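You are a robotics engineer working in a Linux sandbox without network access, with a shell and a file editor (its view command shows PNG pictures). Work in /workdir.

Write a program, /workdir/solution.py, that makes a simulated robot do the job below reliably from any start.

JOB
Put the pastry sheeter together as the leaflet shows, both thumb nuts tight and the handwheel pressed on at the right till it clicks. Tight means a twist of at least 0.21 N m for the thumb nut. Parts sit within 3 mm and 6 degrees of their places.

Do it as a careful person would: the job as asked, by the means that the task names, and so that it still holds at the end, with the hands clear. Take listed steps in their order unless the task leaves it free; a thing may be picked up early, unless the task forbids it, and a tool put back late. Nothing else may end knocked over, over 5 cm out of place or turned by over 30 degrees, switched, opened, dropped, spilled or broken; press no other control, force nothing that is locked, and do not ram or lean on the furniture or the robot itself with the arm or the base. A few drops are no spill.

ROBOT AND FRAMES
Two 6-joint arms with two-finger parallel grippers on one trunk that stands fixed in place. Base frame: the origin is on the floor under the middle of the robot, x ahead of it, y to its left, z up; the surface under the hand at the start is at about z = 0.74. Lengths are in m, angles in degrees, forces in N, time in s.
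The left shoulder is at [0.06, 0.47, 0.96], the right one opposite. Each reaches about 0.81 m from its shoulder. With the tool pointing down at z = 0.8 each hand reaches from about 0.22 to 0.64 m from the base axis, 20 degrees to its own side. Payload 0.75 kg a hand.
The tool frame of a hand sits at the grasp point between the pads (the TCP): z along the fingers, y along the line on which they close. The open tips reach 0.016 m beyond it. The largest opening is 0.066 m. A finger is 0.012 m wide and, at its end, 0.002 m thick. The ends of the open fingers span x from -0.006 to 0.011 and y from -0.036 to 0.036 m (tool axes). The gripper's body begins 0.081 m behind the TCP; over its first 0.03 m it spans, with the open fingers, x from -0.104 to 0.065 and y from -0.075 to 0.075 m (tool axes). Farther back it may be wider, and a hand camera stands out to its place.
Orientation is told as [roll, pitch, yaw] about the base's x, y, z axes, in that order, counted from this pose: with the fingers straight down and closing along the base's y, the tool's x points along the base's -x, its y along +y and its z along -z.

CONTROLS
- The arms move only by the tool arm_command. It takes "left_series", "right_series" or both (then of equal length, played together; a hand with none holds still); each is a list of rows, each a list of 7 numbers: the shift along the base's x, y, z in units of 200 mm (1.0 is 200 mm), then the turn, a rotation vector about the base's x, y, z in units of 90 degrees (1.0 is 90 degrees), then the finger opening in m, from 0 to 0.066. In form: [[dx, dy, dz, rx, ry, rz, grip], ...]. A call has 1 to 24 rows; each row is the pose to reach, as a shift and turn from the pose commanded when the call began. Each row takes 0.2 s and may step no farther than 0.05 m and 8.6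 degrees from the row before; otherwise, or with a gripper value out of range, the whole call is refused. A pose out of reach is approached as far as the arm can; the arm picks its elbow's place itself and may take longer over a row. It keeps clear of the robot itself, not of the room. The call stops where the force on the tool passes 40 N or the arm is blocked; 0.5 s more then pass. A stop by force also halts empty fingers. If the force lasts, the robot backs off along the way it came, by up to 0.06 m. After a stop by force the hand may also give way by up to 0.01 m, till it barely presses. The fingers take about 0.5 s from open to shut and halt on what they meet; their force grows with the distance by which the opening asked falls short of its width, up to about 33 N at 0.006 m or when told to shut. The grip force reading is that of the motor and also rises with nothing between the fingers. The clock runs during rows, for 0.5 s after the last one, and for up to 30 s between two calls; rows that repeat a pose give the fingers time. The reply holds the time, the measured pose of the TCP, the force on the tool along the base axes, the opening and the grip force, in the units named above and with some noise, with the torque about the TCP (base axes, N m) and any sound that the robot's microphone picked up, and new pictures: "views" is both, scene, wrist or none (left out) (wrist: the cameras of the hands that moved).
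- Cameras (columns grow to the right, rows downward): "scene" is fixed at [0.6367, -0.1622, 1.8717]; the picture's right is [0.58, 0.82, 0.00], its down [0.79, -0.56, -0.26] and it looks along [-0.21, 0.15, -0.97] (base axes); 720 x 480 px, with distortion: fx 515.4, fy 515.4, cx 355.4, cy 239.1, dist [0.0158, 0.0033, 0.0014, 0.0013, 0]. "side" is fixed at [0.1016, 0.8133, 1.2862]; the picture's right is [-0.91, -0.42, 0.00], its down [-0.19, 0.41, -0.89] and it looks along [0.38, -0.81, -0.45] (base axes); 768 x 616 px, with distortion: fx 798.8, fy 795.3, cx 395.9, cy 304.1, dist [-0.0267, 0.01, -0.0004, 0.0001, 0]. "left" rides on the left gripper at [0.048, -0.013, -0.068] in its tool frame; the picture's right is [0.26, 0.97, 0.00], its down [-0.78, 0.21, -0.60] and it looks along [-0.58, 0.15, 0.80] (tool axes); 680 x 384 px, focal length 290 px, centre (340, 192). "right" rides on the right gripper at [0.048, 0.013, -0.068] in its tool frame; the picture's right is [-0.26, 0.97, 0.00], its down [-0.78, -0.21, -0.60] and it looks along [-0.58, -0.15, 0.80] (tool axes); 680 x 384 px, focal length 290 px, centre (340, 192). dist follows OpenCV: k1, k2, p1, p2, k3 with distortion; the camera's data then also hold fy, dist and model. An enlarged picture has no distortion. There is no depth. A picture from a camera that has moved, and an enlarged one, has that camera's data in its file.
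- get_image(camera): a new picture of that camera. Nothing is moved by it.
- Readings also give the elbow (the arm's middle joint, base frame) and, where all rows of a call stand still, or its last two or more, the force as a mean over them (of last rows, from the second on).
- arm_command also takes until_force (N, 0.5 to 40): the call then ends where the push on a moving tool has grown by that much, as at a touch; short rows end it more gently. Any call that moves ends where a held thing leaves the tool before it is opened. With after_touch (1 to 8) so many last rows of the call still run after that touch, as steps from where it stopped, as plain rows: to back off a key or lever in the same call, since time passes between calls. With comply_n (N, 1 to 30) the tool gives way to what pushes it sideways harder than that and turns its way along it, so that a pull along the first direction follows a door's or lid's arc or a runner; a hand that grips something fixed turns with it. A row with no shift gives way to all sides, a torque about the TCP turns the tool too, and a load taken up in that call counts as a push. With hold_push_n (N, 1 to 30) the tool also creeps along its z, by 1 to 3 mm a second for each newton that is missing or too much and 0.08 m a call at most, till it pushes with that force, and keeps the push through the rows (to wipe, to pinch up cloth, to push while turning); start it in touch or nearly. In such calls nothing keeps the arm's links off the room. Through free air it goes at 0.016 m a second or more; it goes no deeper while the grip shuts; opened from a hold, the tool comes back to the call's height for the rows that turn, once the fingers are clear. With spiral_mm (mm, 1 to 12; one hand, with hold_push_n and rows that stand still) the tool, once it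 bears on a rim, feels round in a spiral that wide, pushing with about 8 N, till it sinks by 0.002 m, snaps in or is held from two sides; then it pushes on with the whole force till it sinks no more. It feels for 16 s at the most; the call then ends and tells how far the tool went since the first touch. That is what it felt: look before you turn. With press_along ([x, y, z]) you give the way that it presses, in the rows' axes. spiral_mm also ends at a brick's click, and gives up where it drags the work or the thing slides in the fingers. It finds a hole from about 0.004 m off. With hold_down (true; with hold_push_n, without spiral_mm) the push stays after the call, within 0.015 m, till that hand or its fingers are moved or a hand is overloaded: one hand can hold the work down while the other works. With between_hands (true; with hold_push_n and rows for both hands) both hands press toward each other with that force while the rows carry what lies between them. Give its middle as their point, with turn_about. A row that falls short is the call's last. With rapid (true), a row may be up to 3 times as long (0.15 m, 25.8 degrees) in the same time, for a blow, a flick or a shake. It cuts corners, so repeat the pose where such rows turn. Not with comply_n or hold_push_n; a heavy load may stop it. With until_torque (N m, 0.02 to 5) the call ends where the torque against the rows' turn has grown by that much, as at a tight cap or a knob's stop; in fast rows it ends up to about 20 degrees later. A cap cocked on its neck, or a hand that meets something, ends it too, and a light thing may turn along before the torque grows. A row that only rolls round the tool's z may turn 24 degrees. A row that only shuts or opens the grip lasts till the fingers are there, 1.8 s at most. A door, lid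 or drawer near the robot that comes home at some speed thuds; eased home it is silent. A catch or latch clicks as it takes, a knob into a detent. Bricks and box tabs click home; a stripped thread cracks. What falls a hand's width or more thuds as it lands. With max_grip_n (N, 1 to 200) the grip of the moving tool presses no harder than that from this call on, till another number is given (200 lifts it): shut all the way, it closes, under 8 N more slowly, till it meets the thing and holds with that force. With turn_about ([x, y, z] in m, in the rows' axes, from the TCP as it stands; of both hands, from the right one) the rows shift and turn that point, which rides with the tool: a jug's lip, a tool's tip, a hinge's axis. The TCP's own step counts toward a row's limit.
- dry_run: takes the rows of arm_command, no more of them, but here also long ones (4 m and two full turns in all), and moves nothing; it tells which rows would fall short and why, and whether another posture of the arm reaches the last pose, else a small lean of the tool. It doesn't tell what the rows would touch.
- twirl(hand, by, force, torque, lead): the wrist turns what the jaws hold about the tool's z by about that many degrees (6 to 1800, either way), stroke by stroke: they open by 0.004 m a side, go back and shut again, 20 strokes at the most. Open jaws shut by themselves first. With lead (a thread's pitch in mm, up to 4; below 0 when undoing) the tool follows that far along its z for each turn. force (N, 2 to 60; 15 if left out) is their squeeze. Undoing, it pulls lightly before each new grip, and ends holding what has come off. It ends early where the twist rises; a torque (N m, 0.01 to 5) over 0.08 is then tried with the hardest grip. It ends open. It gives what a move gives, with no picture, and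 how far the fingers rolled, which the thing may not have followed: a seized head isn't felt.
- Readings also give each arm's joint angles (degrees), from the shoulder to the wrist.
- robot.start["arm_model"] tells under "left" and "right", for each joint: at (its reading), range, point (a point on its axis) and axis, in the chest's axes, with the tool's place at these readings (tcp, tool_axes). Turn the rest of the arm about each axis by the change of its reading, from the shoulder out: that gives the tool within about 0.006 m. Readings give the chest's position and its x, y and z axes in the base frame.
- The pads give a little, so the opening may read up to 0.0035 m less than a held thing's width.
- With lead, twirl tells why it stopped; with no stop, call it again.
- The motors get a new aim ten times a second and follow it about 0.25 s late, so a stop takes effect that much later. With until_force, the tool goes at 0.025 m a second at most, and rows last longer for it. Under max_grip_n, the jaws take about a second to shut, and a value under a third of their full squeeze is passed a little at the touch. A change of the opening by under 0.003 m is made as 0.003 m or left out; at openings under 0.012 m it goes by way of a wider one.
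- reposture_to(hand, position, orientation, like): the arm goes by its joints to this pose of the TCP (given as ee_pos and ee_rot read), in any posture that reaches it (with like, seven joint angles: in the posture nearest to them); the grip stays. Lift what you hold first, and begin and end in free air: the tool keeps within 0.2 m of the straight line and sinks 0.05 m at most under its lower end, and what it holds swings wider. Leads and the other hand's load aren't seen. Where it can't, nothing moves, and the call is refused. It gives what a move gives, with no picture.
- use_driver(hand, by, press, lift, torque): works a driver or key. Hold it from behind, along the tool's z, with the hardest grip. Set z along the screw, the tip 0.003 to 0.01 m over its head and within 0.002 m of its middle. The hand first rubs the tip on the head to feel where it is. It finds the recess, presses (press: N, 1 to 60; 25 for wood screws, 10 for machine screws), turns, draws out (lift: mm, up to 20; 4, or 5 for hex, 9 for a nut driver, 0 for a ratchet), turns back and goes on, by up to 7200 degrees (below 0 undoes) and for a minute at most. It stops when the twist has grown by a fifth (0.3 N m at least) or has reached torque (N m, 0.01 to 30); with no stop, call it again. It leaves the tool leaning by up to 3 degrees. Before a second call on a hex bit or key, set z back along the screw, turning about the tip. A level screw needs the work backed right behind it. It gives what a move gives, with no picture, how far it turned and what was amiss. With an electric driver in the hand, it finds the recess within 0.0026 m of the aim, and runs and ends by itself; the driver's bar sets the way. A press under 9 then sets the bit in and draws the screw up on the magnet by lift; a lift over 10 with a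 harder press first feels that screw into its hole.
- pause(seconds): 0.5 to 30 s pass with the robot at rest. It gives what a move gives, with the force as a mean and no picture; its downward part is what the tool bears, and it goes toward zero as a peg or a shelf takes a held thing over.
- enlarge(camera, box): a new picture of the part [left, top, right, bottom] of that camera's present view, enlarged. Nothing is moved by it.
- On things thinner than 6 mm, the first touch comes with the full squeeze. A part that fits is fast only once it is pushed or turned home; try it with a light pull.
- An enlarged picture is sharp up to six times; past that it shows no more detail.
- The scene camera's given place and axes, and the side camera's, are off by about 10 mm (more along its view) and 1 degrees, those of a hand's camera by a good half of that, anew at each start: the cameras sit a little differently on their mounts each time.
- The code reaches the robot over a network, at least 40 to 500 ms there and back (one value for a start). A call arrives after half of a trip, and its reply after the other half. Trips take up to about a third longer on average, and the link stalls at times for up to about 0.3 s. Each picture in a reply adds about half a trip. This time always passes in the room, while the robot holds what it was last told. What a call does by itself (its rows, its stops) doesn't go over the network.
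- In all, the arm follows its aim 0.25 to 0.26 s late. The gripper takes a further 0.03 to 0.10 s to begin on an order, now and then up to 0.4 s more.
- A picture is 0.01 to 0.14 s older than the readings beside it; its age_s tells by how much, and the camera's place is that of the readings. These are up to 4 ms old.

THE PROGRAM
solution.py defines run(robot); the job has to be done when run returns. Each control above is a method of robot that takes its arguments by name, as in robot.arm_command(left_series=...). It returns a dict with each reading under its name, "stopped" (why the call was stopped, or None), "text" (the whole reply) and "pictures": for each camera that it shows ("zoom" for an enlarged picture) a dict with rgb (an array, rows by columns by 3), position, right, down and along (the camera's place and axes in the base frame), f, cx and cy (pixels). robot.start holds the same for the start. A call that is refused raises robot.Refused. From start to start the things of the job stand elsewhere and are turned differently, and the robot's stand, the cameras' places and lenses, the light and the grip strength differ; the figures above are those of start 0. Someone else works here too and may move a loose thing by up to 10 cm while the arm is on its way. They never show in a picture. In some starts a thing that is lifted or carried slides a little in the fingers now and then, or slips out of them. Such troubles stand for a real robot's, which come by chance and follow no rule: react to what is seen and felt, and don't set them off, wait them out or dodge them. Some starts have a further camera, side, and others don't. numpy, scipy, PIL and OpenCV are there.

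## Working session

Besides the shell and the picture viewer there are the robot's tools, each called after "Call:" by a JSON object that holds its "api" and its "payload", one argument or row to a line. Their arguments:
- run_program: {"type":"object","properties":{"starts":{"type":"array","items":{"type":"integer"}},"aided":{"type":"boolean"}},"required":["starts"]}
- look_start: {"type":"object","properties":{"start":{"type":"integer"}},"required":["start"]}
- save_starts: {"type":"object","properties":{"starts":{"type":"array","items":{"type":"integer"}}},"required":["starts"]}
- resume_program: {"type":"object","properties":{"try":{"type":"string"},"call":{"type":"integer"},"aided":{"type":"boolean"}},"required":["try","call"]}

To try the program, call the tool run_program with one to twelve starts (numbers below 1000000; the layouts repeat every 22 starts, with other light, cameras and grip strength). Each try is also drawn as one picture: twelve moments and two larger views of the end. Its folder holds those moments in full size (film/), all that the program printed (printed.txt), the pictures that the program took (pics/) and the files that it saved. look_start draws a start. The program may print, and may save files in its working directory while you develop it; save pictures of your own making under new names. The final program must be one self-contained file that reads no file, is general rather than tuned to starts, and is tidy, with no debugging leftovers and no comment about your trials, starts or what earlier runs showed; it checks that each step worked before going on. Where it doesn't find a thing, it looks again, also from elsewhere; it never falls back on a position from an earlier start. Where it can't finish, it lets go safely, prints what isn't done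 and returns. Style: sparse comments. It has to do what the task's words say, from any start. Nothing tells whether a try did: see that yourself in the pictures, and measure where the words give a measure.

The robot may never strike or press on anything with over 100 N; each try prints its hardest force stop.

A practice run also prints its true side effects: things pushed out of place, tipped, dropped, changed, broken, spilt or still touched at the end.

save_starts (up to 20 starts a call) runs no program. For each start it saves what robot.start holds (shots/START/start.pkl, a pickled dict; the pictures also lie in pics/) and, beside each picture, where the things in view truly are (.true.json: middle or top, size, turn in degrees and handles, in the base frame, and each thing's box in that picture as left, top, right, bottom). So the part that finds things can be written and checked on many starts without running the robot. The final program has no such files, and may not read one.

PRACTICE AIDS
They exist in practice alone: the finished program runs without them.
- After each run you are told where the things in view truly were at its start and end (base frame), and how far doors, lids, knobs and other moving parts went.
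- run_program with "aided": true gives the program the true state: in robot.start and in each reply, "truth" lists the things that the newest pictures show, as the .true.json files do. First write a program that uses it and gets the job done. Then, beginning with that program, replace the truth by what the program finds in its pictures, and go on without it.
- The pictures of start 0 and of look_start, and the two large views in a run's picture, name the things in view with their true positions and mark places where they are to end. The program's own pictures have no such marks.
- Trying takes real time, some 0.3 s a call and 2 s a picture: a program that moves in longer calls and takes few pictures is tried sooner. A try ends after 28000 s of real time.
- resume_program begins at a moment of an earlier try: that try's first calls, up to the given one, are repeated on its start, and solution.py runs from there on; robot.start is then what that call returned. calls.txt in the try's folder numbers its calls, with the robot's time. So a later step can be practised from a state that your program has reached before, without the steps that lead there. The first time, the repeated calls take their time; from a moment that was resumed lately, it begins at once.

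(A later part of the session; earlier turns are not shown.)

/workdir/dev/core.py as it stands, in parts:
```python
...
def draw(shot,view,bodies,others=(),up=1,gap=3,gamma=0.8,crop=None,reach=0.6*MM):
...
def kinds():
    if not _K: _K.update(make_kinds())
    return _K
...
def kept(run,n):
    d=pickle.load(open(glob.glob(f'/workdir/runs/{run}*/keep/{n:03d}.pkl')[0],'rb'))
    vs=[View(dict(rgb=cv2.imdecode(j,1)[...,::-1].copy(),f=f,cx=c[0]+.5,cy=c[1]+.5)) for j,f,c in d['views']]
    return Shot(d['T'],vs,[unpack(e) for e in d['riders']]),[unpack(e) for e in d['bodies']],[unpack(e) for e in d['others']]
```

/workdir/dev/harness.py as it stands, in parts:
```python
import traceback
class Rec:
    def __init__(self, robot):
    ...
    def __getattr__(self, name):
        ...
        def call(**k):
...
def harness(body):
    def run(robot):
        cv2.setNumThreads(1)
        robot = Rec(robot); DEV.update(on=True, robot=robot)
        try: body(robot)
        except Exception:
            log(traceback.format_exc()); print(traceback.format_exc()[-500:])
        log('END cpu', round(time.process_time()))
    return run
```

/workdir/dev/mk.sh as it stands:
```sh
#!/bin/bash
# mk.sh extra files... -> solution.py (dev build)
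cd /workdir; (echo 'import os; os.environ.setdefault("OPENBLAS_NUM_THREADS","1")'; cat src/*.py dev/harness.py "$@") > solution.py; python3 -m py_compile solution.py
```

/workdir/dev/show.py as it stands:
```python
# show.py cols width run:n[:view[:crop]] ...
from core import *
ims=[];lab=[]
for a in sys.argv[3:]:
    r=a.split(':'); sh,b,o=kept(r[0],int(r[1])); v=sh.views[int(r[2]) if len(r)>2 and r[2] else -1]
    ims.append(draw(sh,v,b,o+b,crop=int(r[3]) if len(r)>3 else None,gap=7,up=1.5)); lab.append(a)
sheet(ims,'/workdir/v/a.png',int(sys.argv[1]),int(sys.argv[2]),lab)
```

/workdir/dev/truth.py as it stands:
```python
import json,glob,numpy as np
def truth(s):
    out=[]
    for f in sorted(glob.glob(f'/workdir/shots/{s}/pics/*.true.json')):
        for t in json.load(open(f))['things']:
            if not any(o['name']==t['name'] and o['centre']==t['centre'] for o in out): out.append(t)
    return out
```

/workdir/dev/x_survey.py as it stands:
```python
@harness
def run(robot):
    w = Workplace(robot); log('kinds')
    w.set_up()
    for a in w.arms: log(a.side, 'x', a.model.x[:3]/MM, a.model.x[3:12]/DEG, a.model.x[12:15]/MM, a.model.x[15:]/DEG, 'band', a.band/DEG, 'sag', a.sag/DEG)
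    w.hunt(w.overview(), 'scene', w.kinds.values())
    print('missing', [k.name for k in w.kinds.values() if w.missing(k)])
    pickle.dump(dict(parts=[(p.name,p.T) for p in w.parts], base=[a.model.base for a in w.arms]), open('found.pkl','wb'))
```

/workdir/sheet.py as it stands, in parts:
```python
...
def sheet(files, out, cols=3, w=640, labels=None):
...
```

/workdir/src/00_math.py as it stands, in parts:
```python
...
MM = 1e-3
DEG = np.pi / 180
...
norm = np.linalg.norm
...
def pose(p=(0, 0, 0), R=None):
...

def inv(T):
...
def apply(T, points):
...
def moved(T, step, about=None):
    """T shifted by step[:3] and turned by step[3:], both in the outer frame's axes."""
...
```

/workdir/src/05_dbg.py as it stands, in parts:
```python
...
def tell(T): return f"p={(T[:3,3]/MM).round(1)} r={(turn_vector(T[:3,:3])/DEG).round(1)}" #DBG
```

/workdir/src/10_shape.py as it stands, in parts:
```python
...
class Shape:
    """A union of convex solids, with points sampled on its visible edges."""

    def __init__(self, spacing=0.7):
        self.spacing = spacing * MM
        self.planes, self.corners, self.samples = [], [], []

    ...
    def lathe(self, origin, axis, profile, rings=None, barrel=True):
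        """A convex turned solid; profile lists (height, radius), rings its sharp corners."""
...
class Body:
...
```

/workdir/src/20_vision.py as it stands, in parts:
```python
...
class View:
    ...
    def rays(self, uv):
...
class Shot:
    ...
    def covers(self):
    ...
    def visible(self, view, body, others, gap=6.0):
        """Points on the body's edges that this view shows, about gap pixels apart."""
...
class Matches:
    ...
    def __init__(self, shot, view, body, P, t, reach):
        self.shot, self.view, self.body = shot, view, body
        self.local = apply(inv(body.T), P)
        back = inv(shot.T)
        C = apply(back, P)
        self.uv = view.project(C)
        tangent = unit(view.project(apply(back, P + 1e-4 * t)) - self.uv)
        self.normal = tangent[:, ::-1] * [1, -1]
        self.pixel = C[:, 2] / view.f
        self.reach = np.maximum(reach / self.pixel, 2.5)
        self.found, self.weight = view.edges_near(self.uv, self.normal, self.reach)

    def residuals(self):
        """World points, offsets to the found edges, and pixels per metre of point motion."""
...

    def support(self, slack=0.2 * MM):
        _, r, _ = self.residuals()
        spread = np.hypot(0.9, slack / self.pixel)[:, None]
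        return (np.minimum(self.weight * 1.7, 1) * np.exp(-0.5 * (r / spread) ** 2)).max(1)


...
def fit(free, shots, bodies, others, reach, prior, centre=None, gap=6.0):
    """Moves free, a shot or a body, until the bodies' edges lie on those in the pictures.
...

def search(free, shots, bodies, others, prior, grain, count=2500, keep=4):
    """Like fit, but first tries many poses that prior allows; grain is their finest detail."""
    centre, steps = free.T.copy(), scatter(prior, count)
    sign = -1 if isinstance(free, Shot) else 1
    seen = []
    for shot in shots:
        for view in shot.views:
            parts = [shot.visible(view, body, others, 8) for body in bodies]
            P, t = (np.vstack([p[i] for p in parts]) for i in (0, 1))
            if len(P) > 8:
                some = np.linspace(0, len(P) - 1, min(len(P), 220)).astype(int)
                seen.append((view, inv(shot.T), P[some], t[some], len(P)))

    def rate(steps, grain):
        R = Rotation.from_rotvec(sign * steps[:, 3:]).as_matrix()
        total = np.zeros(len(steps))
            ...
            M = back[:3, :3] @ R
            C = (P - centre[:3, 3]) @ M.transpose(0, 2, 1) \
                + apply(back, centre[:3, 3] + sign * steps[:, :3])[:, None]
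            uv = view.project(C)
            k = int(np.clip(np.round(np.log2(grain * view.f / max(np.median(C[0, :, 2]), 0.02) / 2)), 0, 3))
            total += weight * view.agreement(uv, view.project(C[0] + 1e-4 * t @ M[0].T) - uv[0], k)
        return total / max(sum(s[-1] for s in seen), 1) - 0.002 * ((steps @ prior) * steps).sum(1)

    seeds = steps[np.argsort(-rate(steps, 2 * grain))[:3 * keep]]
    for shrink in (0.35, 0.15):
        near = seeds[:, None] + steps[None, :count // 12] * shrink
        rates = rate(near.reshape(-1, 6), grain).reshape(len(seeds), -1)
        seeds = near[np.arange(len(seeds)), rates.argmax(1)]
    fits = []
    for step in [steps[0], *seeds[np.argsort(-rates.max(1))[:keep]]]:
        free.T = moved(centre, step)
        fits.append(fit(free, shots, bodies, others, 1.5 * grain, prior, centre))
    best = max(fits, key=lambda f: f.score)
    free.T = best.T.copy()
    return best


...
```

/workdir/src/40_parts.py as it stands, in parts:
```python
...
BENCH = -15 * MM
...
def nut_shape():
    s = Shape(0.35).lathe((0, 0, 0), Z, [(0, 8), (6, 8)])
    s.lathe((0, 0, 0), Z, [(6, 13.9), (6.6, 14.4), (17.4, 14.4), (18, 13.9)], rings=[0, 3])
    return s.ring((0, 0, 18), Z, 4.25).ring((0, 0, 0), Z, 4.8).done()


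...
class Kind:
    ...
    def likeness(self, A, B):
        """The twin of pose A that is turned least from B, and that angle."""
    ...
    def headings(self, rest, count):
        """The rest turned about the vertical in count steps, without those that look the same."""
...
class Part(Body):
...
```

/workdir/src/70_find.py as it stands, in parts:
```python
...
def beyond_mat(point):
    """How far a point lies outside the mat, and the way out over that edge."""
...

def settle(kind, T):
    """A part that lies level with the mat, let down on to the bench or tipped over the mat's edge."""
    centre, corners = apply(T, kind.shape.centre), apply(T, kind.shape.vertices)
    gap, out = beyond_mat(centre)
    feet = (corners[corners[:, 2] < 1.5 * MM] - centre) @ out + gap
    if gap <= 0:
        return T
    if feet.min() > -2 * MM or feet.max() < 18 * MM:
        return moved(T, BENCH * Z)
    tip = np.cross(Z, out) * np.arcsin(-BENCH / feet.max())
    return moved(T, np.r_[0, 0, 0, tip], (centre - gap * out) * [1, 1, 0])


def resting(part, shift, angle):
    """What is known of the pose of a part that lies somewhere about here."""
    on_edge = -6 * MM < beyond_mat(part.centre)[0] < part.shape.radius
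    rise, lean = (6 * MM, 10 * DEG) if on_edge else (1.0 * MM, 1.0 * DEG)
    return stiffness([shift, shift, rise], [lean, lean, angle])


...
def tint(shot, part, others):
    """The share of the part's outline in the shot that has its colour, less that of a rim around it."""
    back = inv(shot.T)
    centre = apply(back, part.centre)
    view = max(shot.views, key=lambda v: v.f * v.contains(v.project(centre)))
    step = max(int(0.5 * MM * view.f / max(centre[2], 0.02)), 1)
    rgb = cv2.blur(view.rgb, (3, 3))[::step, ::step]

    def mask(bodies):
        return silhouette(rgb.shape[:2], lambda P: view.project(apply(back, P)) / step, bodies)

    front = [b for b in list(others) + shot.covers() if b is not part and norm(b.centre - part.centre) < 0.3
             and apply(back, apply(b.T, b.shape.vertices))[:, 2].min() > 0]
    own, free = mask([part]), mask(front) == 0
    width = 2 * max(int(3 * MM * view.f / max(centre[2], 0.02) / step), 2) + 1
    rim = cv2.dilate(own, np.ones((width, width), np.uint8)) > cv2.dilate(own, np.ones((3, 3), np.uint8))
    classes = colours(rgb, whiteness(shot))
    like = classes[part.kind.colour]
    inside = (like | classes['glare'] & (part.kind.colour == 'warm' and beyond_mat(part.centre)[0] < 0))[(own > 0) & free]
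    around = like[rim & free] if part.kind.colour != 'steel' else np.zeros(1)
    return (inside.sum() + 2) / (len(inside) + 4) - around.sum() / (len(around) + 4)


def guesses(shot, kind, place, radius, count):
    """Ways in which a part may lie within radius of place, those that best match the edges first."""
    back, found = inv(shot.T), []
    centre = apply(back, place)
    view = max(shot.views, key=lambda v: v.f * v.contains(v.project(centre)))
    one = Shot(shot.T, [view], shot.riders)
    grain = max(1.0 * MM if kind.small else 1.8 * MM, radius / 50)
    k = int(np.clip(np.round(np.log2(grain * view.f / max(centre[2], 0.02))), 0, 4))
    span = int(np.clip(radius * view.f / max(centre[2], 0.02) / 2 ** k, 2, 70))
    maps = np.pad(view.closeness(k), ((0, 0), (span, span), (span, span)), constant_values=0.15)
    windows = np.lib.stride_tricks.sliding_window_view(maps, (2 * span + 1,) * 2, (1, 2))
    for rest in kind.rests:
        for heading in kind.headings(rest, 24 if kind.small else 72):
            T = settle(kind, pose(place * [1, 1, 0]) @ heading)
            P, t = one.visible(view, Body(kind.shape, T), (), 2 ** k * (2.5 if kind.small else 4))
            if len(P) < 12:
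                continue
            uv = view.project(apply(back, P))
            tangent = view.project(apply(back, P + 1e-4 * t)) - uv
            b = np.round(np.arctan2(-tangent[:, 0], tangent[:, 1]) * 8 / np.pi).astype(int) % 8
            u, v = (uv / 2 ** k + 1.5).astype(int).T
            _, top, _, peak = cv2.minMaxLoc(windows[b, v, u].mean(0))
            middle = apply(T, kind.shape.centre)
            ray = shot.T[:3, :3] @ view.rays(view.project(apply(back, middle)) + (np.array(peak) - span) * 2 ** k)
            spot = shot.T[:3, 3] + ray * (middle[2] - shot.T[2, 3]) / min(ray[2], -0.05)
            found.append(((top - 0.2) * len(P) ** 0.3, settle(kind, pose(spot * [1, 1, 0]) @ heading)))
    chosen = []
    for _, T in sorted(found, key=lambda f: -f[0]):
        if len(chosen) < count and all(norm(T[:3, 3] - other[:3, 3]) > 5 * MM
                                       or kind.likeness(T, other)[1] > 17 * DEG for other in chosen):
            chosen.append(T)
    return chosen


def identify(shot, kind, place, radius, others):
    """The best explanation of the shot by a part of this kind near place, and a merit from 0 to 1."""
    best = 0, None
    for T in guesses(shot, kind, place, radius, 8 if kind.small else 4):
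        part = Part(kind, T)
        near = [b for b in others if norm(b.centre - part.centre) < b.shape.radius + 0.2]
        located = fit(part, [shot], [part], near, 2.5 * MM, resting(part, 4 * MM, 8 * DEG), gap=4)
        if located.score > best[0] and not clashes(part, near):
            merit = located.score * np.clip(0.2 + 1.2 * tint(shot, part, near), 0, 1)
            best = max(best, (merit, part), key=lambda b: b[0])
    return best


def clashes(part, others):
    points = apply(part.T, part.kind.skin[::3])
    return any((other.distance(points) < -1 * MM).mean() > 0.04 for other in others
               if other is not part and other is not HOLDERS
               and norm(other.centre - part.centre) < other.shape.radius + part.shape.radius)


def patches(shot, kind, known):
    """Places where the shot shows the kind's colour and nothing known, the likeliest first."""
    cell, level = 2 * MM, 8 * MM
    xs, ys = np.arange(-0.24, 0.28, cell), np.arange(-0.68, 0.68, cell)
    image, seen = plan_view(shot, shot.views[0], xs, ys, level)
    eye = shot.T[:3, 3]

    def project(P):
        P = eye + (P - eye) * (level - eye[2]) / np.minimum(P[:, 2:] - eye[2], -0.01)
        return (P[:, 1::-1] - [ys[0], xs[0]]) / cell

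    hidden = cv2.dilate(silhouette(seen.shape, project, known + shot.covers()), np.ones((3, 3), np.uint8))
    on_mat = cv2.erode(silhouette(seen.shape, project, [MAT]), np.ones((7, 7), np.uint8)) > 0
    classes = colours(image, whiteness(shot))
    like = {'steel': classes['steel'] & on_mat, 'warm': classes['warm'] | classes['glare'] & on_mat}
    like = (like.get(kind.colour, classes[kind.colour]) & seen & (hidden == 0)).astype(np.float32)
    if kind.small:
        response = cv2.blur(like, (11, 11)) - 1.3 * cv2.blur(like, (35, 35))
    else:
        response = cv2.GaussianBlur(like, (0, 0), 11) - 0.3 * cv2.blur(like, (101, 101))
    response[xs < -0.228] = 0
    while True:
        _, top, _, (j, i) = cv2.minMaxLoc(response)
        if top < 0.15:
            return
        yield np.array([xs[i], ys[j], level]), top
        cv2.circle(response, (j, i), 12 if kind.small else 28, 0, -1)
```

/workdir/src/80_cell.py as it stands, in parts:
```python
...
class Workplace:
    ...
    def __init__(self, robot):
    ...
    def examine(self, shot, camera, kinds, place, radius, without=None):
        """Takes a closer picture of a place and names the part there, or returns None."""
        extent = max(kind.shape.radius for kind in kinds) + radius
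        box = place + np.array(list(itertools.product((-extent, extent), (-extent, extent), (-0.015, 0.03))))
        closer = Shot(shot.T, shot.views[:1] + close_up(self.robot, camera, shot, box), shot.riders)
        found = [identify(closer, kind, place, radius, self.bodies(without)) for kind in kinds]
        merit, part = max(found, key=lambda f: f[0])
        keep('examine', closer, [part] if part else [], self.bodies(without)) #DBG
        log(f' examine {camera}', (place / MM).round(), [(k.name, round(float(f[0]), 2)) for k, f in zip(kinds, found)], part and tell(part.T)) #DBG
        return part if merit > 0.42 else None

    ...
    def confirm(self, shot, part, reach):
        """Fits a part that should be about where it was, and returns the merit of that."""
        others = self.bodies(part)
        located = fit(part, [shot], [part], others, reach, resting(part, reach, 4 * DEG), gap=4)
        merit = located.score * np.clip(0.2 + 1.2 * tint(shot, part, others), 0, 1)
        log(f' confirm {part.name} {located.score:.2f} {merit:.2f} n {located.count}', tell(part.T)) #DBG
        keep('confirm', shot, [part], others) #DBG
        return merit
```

```bash
cd /workdir && cut -c1-190 runs/013_start1/log.txt
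```

```text
[   8 c0 k0] kinds
[  20 c3 k0]   sight left wrong 44.6 score 0.61 n 783 [-4.94 -3.82 17.23 -0.8   3.41  3.55]
[  23 c5 k1]   sight left wrong 3.3 score 0.67 n 716 [-3.18 -2.36  0.09 -0.23 -0.37 -0.32]
[  32 c9 k2]   sight left wrong 10.5 score 0.69 n 1477 [ 0.85  6.84 -0.36 -0.35  0.08  0.2 ]
[  44 c13 k3]   sight left wrong 3.1 score 0.68 n 1442 [ 2.43  1.4  -1.19 -0.21 -0.04 -0.14]
[  51 c17 k4]   sight left wrong 1.0 score 0.66 n 1688 [ 0.67 -0.91 -1.31  0.07  0.27  0.06]
[  55 c19 k5]   sight left wrong 1.2 score 0.57 n 991 [ 1.18 -0.04  0.01 -0.05 -0.06 -0.05]
[  60 c22 k6]   sight left wrong 0.8 score 0.64 n 849 [-0.37 -0.75  1.33 -0.1   0.03  0.09]
[  67 c25 k7]   sight right wrong 46.9 score 0.74 n 757 [-9.34 -4.03 -2.62 -0.78 -2.48  2.33]
[  71 c27 k8]   sight right wrong 4.6 score 0.61 n 1077 [ 1.01 -0.69 -0.95 -0.36 -0.33 -0.41]
[  78 c31 k9]   sight right wrong 18.8 score 0.64 n 1382 [ 2.24 -3.7  -1.47 -0.96  1.16  0.73]
[  89 c36 k10]   sight right wrong 5.2 score 0.68 n 1377 [-0.54 -0.46 -2.76  0.35 -0.23  0.2 ]
[  97 c40 k11]   sight right wrong 1.4 score 0.61 n 1430 [-0.42 -2.28 -0.12  0.07  0.13  0.1 ]
[ 102 c43 k12]   sight right wrong 0.9 score 0.72 n 1471 [-2.47  0.48 -0.14 -0.09 -0.13 -0.21]
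[ 107 c48 k13]   sight right wrong 0.7 score 0.72 n 1353 [ 1.32 -1.05  0.31  0.09  0.13  0.07]
[ 110 c49 k14] left x [-0.88 -3.75 -2.94] [-0.2   0.46  0.37 -0.27 -0.4  -0.07  1.17  1.72  3.18] [  0.3   -3.77 -13.22] [ 0.08  0.19 -0.22] band [0.07 0.93 0.8  0.24 0.51 0.08] sag [-0.63 -
[ 110 c49 k14] right x [-8.82 -6.72  2.9 ] [ 0.   -0.05  0.01  0.1   0.04  0.48 -0.05 -1.86 -3.13] [2.74 2.79 2.67] [ 0.61  0.5  -0.32] band [0.18 0.68 0.28 0.36 0.4  0.4 ] sag [-0.96 -0.01 
[ 112 c51 k14] overview 0.69
[ 112 c51 k15]  confirm steel roller 0.48 0.48 n 110 p=[  8.3 289.1  22.8] r=[-0.   0.   0.7]
[ 112 c51 k16]  confirm bridge plate 0.88 0.88 n 127 p=[-74.5 289.9   8.5] r=[0.1 0.4 0.1]
[ 112 c51 k17]  confirm wooden roller 0.59 0.59 n 94 p=[ 90.4 289.9  22.4] r=[0.2 0.  0.7]
[ 112 c51 k18]  confirm finger guard 0.62 0.62 n 54 p=[-171.2    0.    22.5] r=[-0.  -0.7 -0.1]
[ 112 c51 k19]  confirm handwheel 0.51 0.51 n 96 p=[-147.5 -189.5   38.2] r=[0.3 0.  0.2]
[ 114 c52 k21]  examine scene [   0. -286.    8.] [('dough table', 0.82)] p=[  -0.1 -299.1   -0.6] r=[ 0.9 -0.  -0.1]
[ 115 c53 k22]  examine scene [  76. -362.    8.] [('dough table', 0.81)] p=[  75.  -376.4   -0.4] r=[-0.1  0.3 -1.5]
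[ 116 c54 k23]  examine scene [ -80. -332.    8.] [('flour pan', 0.77)] p=[ -80.5 -329.4   -0.3] r=[ 0.1  2.7 -0. ]
[ 118 c55 k24]  examine scene [-214.  376.    8.] [('gap block', 0.78)] p=[-209.7  381.1   -8.9] r=[-0.3  0.1 83. ]
[ 119 c56 k25]  examine scene [-100.  464.    8.] [('gap block', 0.79)] p=[-96.8 457.2   2. ] r=[-89.3  53.8  88.9]
[ 120 c57 k26]  examine scene [ -2. 434.   8.] [('top block', 0.65)] p=[ -1.8 444.1   6. ] r=[ 63.8  71.3 -66.5]
[ 121 c58 k27]  examine scene [ -78. -156.    8.] [('top block', 0.8)] p=[ -75.8 -153.7    0. ] r=[ 0.3 -0.1 24.9]
[ 123 c59 k28]  examine scene [-162. -260.    8.] [('lower bearing', 0.23), ('thumb nut', 0.65)] p=[-160.5 -258.8    0.1] r=[ 0.2 -0.1 -8. ]
[ 124 c60 k29]  examine scene [-178. -486.    8.] [('lower bearing', 0.23), ('thumb nut', 0.38)] p=[-180.  -492.   -15.1] r=[-0.5  0.  -0.1]
[ 126 c61 k30]  examine scene [-214.  276.    8.] [('lower bearing', 0.48), ('thumb nut', 0.52)] p=[-217.8  270.7    0.7] r=[-35.6  85.9  31.3]
[ 127 c62 k31]  examine scene [-160.  448.    8.] [('lower bearing', 0.7)] p=[-160.5  443.2   -5.1] r=[-89.6   4.1  -3.5]
[ 129 c63 k32]  examine scene [224.  42.   8.] [('lower bearing', 0.13)] p=[245.1  54.1  -4.6] r=[-69.1 -70.1  69.1]
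[ 129 c63 k32] END cpu 25
```

```bash
cd /workdir/dev && OMP_NUM_THREADS=1 python3 show.py 4 330 013:26::40 013:27::40 013:28::40 013:29::40 013:30::40 013:31::40 013:32::40 013:25::40
```

```text
(no output)
```

View /workdir/v/a.png

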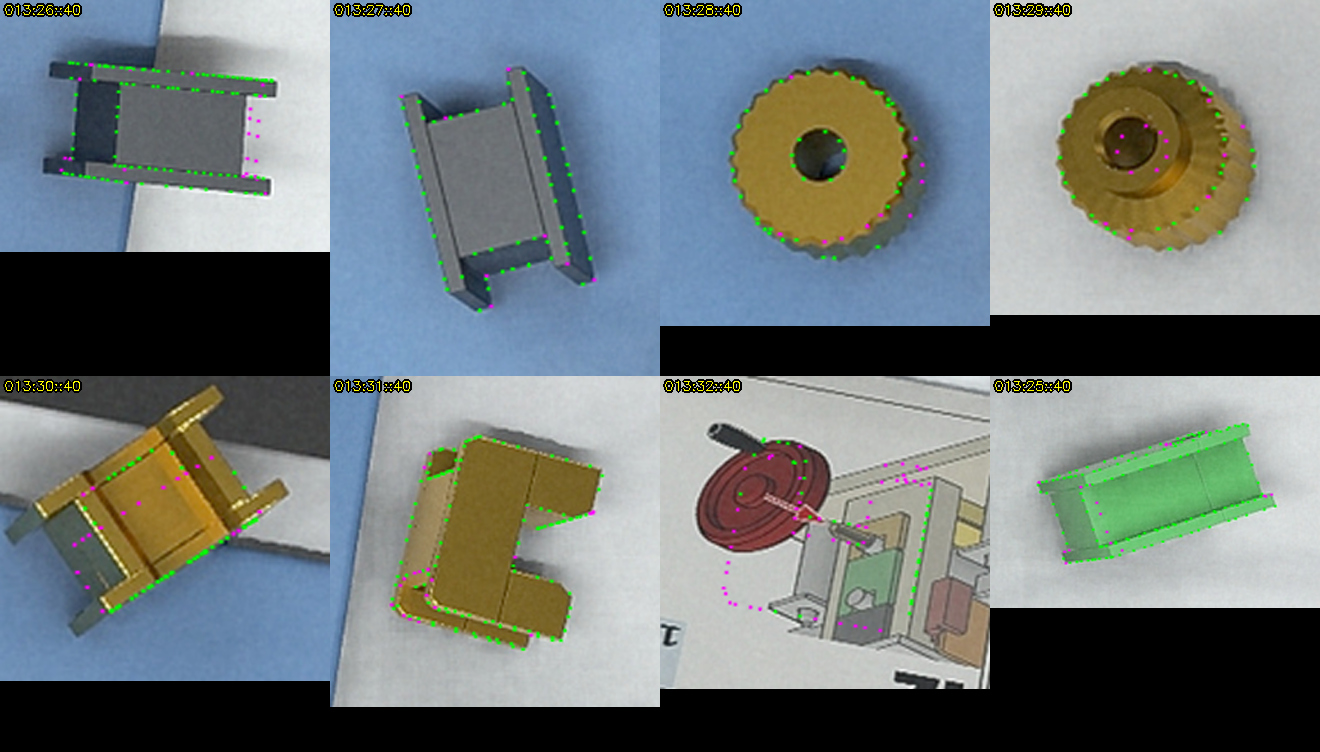

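```bash
cd /workdir && python3 - <<'EOF'
p='/workdir/src/70_find.py'; s=open(p).read()
a=s.index("def settle("); b=s.index("def resting(")
s=s[:a]+'''def settle(kind, T):
    """How a part that is level with the mat at T may come to lie: on it, off it or over its edge."""
    centre, corners = apply(T, kind.shape.centre), apply(T, kind.shape.vertices)
    gap, out = beyond_mat(centre)
    feet = (corners[corners[:, 2] < 1.5 * MM] - centre) @ out + gap
    poses = [T] if gap < 7 * MM else []
    if gap > -5 * MM and feet.min() < 0 and feet.max() > 17 * MM:
        tip = np.cross(Z, out) * np.arcsin(-BENCH / feet.max())
        poses.append(moved(T, np.r_[0, 0, 0, tip], (centre - gap * out) * [1, 1, 0]))
    if gap > 0 and feet.min() > -8 * MM or not poses:
        poses.append(moved(T, BENCH * Z))
    return poses


'''+s[b:]
a=s.index("    for rest in kind.rests:\n        for heading"); b=s.index("def identify(")
s=s[:a]+'''    chosen = []
    for rest in kind.rests:
        found = []
        for heading in kind.headings(rest, 24 if kind.small else 72):
            T = settle(kind, pose(place * [1, 1, 0]) @ heading)[0]
            P, t = one.visible(view, Body(kind.shape, T), (), 2 ** k * (2.5 if kind.small else 4))
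            if len(P) < 12:
                continue
            uv = view.project(apply(back, P))
            tangent = view.project(apply(back, P + 1e-4 * t)) - uv
            b = np.round(np.arctan2(-tangent[:, 0], tangent[:, 1]) * 8 / np.pi).astype(int) % 8
            u, v = (uv / 2 ** k + 1.5).astype(int).T
            _, top, _, peak = cv2.minMaxLoc(windows[b, v, u].mean(0))
            middle = apply(T, kind.shape.centre)
            ray = shot.T[:3, :3] @ view.rays(view.project(apply(back, middle)) + (np.array(peak) - span) * 2 ** k)
            found.append(((top - 0.2) * len(P) ** 0.3, heading, ray / min(ray[2], -0.05)))
        taken = []
        for rate, heading, ray in sorted(found, key=lambda f: -f[0]):
            if len(taken) < count and all(kind.likeness(heading, other)[1] > 17 * DEG for other in taken):
                taken.append(heading)
                height = apply(heading, kind.shape.centre)[2] - eye[2]
                for T in settle(kind, pose((eye + ray * height) * [1, 1, 0]) @ heading):
                    chosen.append((rate, moved(T, ray * [1, 1, 0] * (apply(T, kind.shape.centre)[2] - eye[2] - height))))
    return [T for rate, T in chosen if rate > 0.55 * max(c[0] for c in chosen)]


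'''+s[b:]
s=s.replace("back, found = inv(shot.T), []\n    centre = apply(back, place)","back, eye = inv(shot.T), shot.T[:3, 3]\n    centre = apply(back, place)")
s=s.replace("Ways in which a part may lie within radius of place, those that best match the edges first.","The count poses for each way of lying, within radius of place, that best match the edges.")
s=s.replace("guesses(shot, kind, place, radius, 8 if kind.small else 4)","guesses(shot, kind, place, radius, 3 if kind.small else 2)")
s=s.replace("merit = located.score * np.clip(0.2 + 1.2 * tint(shot, part, near), 0, 1)","merit = located.score * tint(shot, part, near)")
s=s.replace("    return (inside.sum() + 2) / (len(inside) + 4) - around.sum() / (len(around) + 4)","    return np.clip(1.2 * ((inside.sum() + 2) / (len(inside) + 4) - around.sum() / (len(around) + 4)), 0, 1)")
s=s.replace("    response[xs < -0.228] = 0\n","    response[xs < -0.228] = 0\n")
s=s.replace("known + shot.covers()), np.ones((3, 3), np.uint8))","known + shot.covers()), np.ones((3, 3), np.uint8))\n    hidden[np.ix_(xs > 0.19, (ys > -0.3) & (ys < 0.22))] = 1")
open(p,'w').write(s)
p='/workdir/src/80_cell.py'; s=open(p).read()
s=s.replace("located.score * np.clip(0.2 + 1.2 * tint(shot, part, others), 0, 1)","located.score * tint(shot, part, others)")
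open(p,'w').write(s)
p='/workdir/src/10_shape.py'; s=open(p).read()
s=s.replace("""    def __init__(self, spacing=0.7):
        self.spacing = spacing * MM
""","""    def __init__(self, spacing=0.7, rough=0.2):
        self.spacing, self.rough = spacing * MM, rough * MM
""")
open(p,'w').write(s)
p='/workdir/src/20_vision.py'; s=open(p).read()
s=s.replace("self.reach = np.maximum(reach / self.pixel, 2.5)","self.reach = np.maximum(max(reach, 3 * body.shape.rough) / self.pixel, 2.5)")
s=s.replace("""    def support(self, slack=0.2 * MM):
        _, r, _ = self.residuals()
        spread = np.hypot(0.9, slack / self.pixel)[:, None]""","""    def support(self):
        _, r, _ = self.residuals()
        spread = np.hypot(0.9, self.body.shape.rough / self.pixel)[:, None]""")
open(p,'w').write(s)
p='/workdir/src/40_parts.py'; s=open(p).read()
s=s.replace("s = Shape(0.35).lathe((0, 0, 0), Z, [(0, 8), (6, 8)])","s = Shape(0.35, 0.45).lathe((0, 0, 0), Z, [(0, 8), (6, 8)])")
open(p,'w').write(s)
EOF
sed -i "s/log('END cpu', round(time.process_time()))/import resource; log('END cpu', round(time.process_time()), 'rss', resource.getrusage(0).ru_maxrss>>10)/" dev/harness.py
cat > dev/t_id.py <<'EOF'
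from core import *
K=kinds(); ims=[]
for a in sys.argv[1:]:
    r,n,names=a.split(':'); sh,b,o=kept(r,int(n)); out=[]
    place=b[0].centre; t=time.time()
    for nm in names.split(','):
        k=[k for k in K.values() if nm in k.name][0]
        m,p=identify(sh,k,place,0.016 if k.small else 0.04,o); out.append((m,p))
    print(a,[round(float(m),2) for m,p in out],f'{time.time()-t:.1f}s',tell(max(out,key=lambda f:f[0])[1].T))
    ims.append(draw(sh,sh.views[-1],[max(out,key=lambda f:f[0])[1]],o,crop=40,gap=7,up=1.5))
sheet(ims,'../v/a.png',5,300)
EOF
cd dev && OMP_NUM_THREADS=1 python3 t_id.py 013:26:top 013:27:top 013:29:bear,nut 013:30:bear,nut 013:31:bear,nut 013:25:gap 013:24:gap 013:23:pan 013:22:table
```

```text
013:26:top [0.51] 0.5s p=[ -1.  440.1  19.2] r=[ 64.7  70.5 -66.3]
013:27:top [0.66] 0.3s p=[ -75.8 -153.7    0. ] r=[ 0.3 -0.1 24.9]
013:29:bear,nut [0.19, 0.62] 0.7s p=[-180.9 -494.4    2.9] r=[   2.8 -179.7    1.6]
013:30:bear,nut [0.67, 0.43] 0.8s p=[-209.3  272.8   -1.5] r=[  0.1   1.1 134.1]
013:31:bear,nut [0.7, 0.25] 0.4s p=[-160.6  443.2   -5.1] r=[-89.5   4.1  -3.5]
013:25:gap [0.79] 0.4s p=[-96.8 457.2   2.1] r=[-89.4  53.8  88.9]
013:24:gap [0.79] 0.3s p=[-208.3  379.4   -2.4] r=[-0.   0.1 83. ]
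013:23:pan [0.74] 0.4s p=[ -79.8 -330.8   15.6] r=[  -0.2 -177.2   -3.1]
013:22:table [0.81] 0.4s p=[  75.  -376.5   -0.4] r=[-0.2  0.  -1.6]
```

```bash
cd /workdir && python3 - <<'EOF'
p='/workdir/src/70_find.py'; s=open(p).read()
s=s.replace("""    inside = (like | classes['glare'] & (part.kind.colour == 'warm' and beyond_mat(part.centre)[0] < 0))[(own > 0) & free]
""","""    shine = {'warm': classes['glare'] & (beyond_mat(part.centre)[0] < 0), 'black': classes['steel'] & ~classes['glare']}
    inside = (like | shine.get(part.kind.colour, False))[(own > 0) & free]
""")
open(p,'w').write(s)
EOF
cat > dev/t_id2.py <<'EOF'
from core import *
K=kinds()
for a in sys.argv[1:]:
    r,n,names=a.split(':'); sh,b,o=kept(r,int(n)); place=b[0].centre; print(a); rows=[]
    for nm in names.split(','):
        k=[k for k in K.values() if nm in k.name][0]
        for T in guesses(sh,k,place,0.016 if k.small else 0.04,3):
            p=Part(k,T); f=fit(p,[sh],[p],o,2.5*MM,resting(p,4*MM,8*DEG),gap=4)
            rows.append((f.score,f'  {nm} {f.score:.2f} n {f.count} tint {tint(sh,p,o):.2f} clash {int(clashes(p,o))} c={(p.centre/MM).round()} up={p.T[2,:3].round(1)}'))
    for _,t in sorted(rows,reverse=True)[:5]: print(t)
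EOF
cd dev && OMP_NUM_THREADS=1 python3 t_id2.py 013:26:top 013:27:top 013:29:nut 013:30:bear,nut 013:23:pan 013:22:table
```

```text
013:26:top
  top 0.69 n 221 tint 0.77 clash 0 c=[  0. 427.  20.] up=[-1. -0.  0.]
  top 0.68 n 210 tint 0.75 clash 0 c=[  0. 425.  20.] up=[-1.   0.   0.1]
  top 0.51 n 183 tint 0.70 clash 0 c=[ -3. 425.  14.] up=[-0. -1.  0.]
  top 0.50 n 177 tint 0.69 clash 0 c=[ -3. 425.  16.] up=[ 0. -1. -0.]
  top 0.42 n 211 tint 0.72 clash 0 c=[ -2. 427.  13.] up=[-0.  0.  1.]
013:27:top
  top 0.81 n 114 tint 0.81 clash 0 c=[ -76. -154.   13.] up=[0. 0. 1.]
  top 0.70 n 145 tint 0.80 clash 0 c=[ -76. -154.   13.] up=[-0.  0. -1.]
  top 0.68 n 148 tint 0.78 clash 0 c=[ -78. -154.   17.] up=[-1. -0.  0.]
  top 0.67 n 146 tint 0.79 clash 0 c=[ -76. -153.   17.] up=[-1.  0.  0.]
  top 0.27 n 150 tint 0.48 clash 0 c=[ -82. -153.   10.] up=[ 0. -1.  0.]
013:29:nut
  nut 0.62 n 135 tint 1.00 clash 0 c=[-181. -495.   -6.] up=[ 0. -0. -1.]
  nut 0.59 n 89 tint 1.00 clash 0 c=[-180. -492.   -6.] up=[-0. -0.  1.]
  nut 0.35 n 134 tint 0.73 clash 0 c=[-180. -492.   -1.] up=[-1.  0.  0.]
  nut 0.32 n 110 tint 0.87 clash 0 c=[-182. -494.   -1.] up=[-1. -0. -0.]
  nut 0.30 n 133 tint 0.74 clash 0 c=[-183. -486.   -1.] up=[-1. -0.  0.]
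013:30:bear,nut
  bear 0.70 n 300 tint 0.96 clash 0 c=[-209.  273.   12.] up=[-0.  0.  1.]
  bear 0.66 n 258 tint 0.95 clash 0 c=[-210.  274.   12.] up=[ 0.  0. -1.]
  nut 0.63 n 114 tint 0.67 clash 0 c=[-211.  277.    1.] up=[-1. -0. -0.]
  bear 0.62 n 244 tint 0.85 clash 0 c=[-208.  272.   11.] up=[-1.   0.  -0.1]
  nut 0.61 n 119 tint 0.71 clash 0 c=[-208.  274.   15.] up=[-1.  0. -0.]
013:23:pan
  pan 0.74 n 230 tint 1.00 clash 0 c=[ -80. -331.    8.] up=[ 0.  0. -1.]
  pan 0.71 n 369 tint 0.82 clash 0 c=[ -83. -330.    7.] up=[-0.1 -0.   1. ]
  pan 0.59 n 353 tint 0.63 clash 0 c=[ -66. -319.   22.] up=[-1.  0. -0.]
013:22:table
  table 0.81 n 334 tint 1.00 clash 0 c=[  75. -376.   11.] up=[-0. -0.  1.]
  table 0.47 n 430 tint 1.00 clash 0 c=[  75. -376.   12.] up=[-0. -0. -1.]
  table 0.21 n 451 tint 0.67 clash 0 c=[  50. -379.   28.] up=[-1.  0. -0.]
```

```bash
cd /workdir/dev && python3 -c "
from core import *
for t in truth(1):
    if 'block' in t['name'] or 'bear' in t['name']: print(t)
ims=[]
for n in (26,27,23):
    sh,b,o=kept('013',n); v=sh.views[-1]; u=v.project(apply(inv(sh.T),b[0].centre)).astype(int); r=110 if n!=23 else 150
    ims.append((255*(v.rgb[max(u[1]-r,0):u[1]+r,u[0]-r:u[0]+r,::-1]/255)**0.7).astype(np.uint8))
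print(sh.T[:3,3])
sheet(ims,'../v/a.png',3,450)
"
```

```text
{'name': 'lower bearing', 'centre': [0.397, 0.502, 0.75], 'size': [0.021, 0.034, 0.027], 'yaw': -87.0, 'tilt': 90, 'foot_top_z': [0.74, 0.761], 'box': [505, 157, 539, 185]}
{'name': 'lower bearing', 'centre': [0.347, 0.318, 0.768], 'size': [0.021, 0.034, 0.027], 'yaw': 44.0, 'tilt': 0, 'foot_top_z': [0.755, 0.781], 'box': [423, 94, 457, 125]}
{'name': 'gap block', 'centre': [0.348, 0.424, 0.775], 'size': [0.021, 0.034, 0.041], 'yaw': 173.0, 'tilt': 0, 'foot_top_z': [0.755, 0.796], 'box': [488, 120, 531, 153]}
{'name': 'gap block', 'centre': [0.45, 0.521, 0.757], 'size': [0.021, 0.034, 0.041], 'yaw': 28.0, 'tilt': 90, 'foot_top_z': [0.74, 0.774]}
{'name': 'top block', 'centre': [0.556, 0.472, 0.768], 'size': [0.021, 0.034, 0.027], 'yaw': 5.0, 'tilt': 0, 'foot_top_z': [0.755, 0.782]}
{'name': 'top block', 'centre': [0.479, -0.109, 0.768], 'size': [0.021, 0.034, 0.027], 'yaw': 115.0, 'tilt': 0, 'foot_top_z': [0.755, 0.782], 'box': [66, 86, 111, 116]}
[0.04 0.06 1.13]
```

View /workdir/v/a.png

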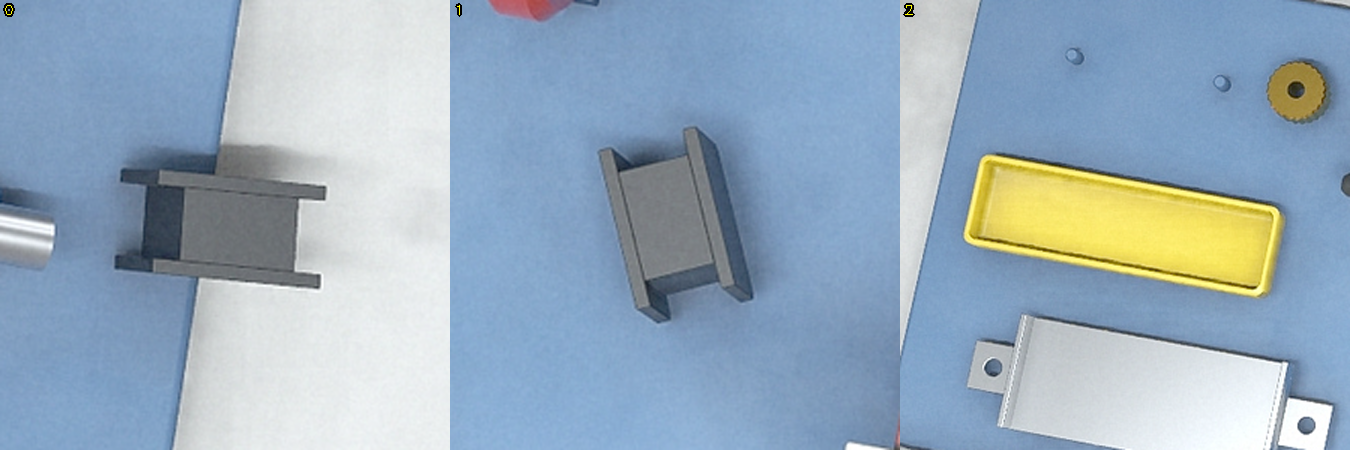

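```bash
cd /workdir && python3 - <<'EOF'
p='/workdir/src/70_find.py'; s=open(p).read()
a=s.index("def identify("); b=s.index("def clashes(")
s=s[:a]+'''def appraise(shot, part, located, others):
    """The merit of a fitted part, from 0 to 1, and its rank among rival explanations."""
    merit = 0 if clashes(part, others) else located.score * tint(shot, part, others)
    usual = 1 if part.T[2, 2] > 0.8 or part.kind.holder is not None else 0.95 if part.kind.small else 0.8
    return merit, merit * located.count ** 0.15 * usual * (0.93 if part.T[2, 2] < -0.8 else 1)


def identify(shot, kind, place, radius, others):
    """The best explanation of the shot by a part of this kind near place: rank, merit and part."""
    best = 0, 0, None
    for T in guesses(shot, kind, place, radius, 3 if kind.small else 2):
        part = Part(kind, T)
        near = [b for b in others if norm(b.centre - part.centre) < b.shape.radius + 0.2]
        prior = resting(part, 2 * MM, (6 if kind.small else 2.5) * DEG)
        merit, rank = appraise(shot, part, search(part, [shot], [part], near, prior, 0.8 * MM, 600, 1, 4), near)
        if rank > best[0]:
            best = rank, merit, part
    return best


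'''+s[b:]
s=s.replace("    on_edge = -6 * MM < beyond_mat(part.centre)[0] < part.shape.radius\n    rise, lean = (6 * MM, 10 * DEG) if on_edge else (1.0 * MM, 1.0 * DEG)\n",
"    level = np.abs(part.T[2, :3]).max() > np.cos(3 * DEG) or part.kind.holder is not None\n    rise, lean = (1.0 * MM, 1.0 * DEG) if level else (4 * MM, 8 * DEG)\n")
open(p,'w').write(s)
p='/workdir/src/20_vision.py'; s=open(p).read()
s=s.replace("grain, count=2500, keep=4):","grain, count=2500, keep=4, gap=6.0):").replace("parts = [shot.visible(view, body, others, 8) for body in bodies]","parts = [shot.visible(view, body, others, 1.3 * gap) for body in bodies]").replace("1.5 * grain, prior, centre))","1.5 * grain, prior, centre, gap))")
s=s.replace("keep=4, gap","finals=4, gap").replace("[:3 * keep]","[:3 * finals + 2]").replace("[:keep]]]","[:finals]]]")
open(p,'w').write(s)
p='/workdir/src/80_cell.py'; s=open(p).read()
s=s.replace("merit, part = max(found, key=lambda f: f[0])","_, merit, part = max(found, key=lambda f: f[0])").replace("round(float(f[0]), 2)) for k, f","round(float(f[1]), 2)) for k, f")
open(p,'w').write(s)
EOF
cat > dev/t_id2.py <<'EOF'
from core import *
K=kinds(); ims=[]
for a in sys.argv[1:]:
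    r,n,names=a.split(':'); sh,b,o=kept(r,int(n)); place=b[0].centre; rows=[]; t=time.time()
    for nm in names.split(','):
        k=[k for k in K.values() if nm in k.name][0]
        for T in guesses(sh,k,place,0.016 if k.small else 0.04,3 if k.small else 2):
            p=Part(k,T); f=search(p,[sh],[p],o,resting(p,2*MM,(6 if k.small else 2.5)*DEG),0.8*MM,600,1,4); m,rk=appraise(sh,p,f,o)
            rows.append((rk,f'  {nm} rank {rk:.2f} {f.score:.2f} n {f.count} tint {tint(sh,p,o):.2f} clash {int(clashes(p,o))} c={(p.centre/MM).round()} up={p.T[2,:3].round(1)}',p))
    print(a,f'{time.time()-t:.1f}s'); rows.sort(key=lambda r:-r[0])
    for _,t,p in rows[:3]: print(t); ims.append(draw(sh,sh.views[-1],[p],o,crop=30,gap=5,up=2))
sheet(ims,'../v/a.png',6,280)
EOF
cd dev && OMP_NUM_THREADS=1 python3 t_id2.py 013:26:top 013:27:top 013:29:nut 013:30:bear,nut 013:23:pan 013:22:table
```

```text
013:26:top 1.1s
  top rank 1.37 0.76 n 205 tint 0.80 clash 0 c=[  0. 427.  13.] up=[-0. -0.  1.]
  top rank 1.10 0.68 n 240 tint 0.80 clash 0 c=[ -0. 427.  14.] up=[ 0.  0. -1.]
  top rank 1.08 0.66 n 205 tint 0.77 clash 0 c=[ -0. 428.  17.] up=[-1. -0.  0.]
013:27:top 0.7s
  top rank 1.32 0.81 n 114 tint 0.80 clash 0 c=[ -76. -154.   13.] up=[0. 0. 1.]
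  top rank 1.08 0.68 n 148 tint 0.79 clash 0 c=[ -77. -154.   17.] up=[-1. -0.  0.]
  top rank 1.07 0.67 n 146 tint 0.79 clash 0 c=[ -76. -153.   17.] up=[-1.  0.  0.]
013:29:nut 0.5s
  nut rank 1.16 0.59 n 89 tint 1.00 clash 0 c=[-180. -492.   -6.] up=[-0. -0.  1.]
  nut rank 1.15 0.63 n 135 tint 1.00 clash 0 c=[-181. -495.   -6.] up=[ 0. -0. -1.]
  nut rank 0.62 0.38 n 109 tint 0.86 clash 0 c=[-181. -495.   -1.] up=[-1.  0. -0.]
013:30:bear,nut 1.8s
  bear rank 1.59 0.70 n 298 tint 0.96 clash 0 c=[-209.  273.   13.] up=[-0.  0.  1.]
  bear rank 1.29 0.66 n 263 tint 0.96 clash 0 c=[-209.  273.   13.] up=[ 0.  0. -1.]
  bear rank 1.13 0.61 n 245 tint 0.86 clash 0 c=[-207.  271.   16.] up=[-1.  0. -0.]
013:23:pan 0.5s
  pan rank 1.87 0.77 n 368 tint 1.00 clash 0 c=[ -80. -329.    8.] up=[-0.  0.  1.]
  pan rank 1.25 0.74 n 230 tint 1.00 clash 0 c=[ -80. -331.    8.] up=[ 0.  0. -1.]
  pan rank 0.72 0.59 n 353 tint 0.63 clash 0 c=[ -66. -319.   22.] up=[-1.  0. -0.]
013:22:table 0.5s
  table rank 1.95 0.82 n 334 tint 1.00 clash 0 c=[  75. -376.   11.] up=[-0.  0.  1.]
  table rank 0.89 0.48 n 430 tint 1.00 clash 0 c=[  75. -377.   11.] up=[-0. -0. -1.]
  table rank 0.55 0.46 n 443 tint 0.59 clash 0 c=[  46. -382.   28.] up=[-1.  0.  0.]
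```

```bash
cd /workdir && dev/mk.sh dev/x_survey.py; (for i in $(seq 1 100); do free -m | awk '/Mem/{print $3}'; sleep 6; done > /tmp/mem.txt 2>&1 &)
```

```text
(no output)
```

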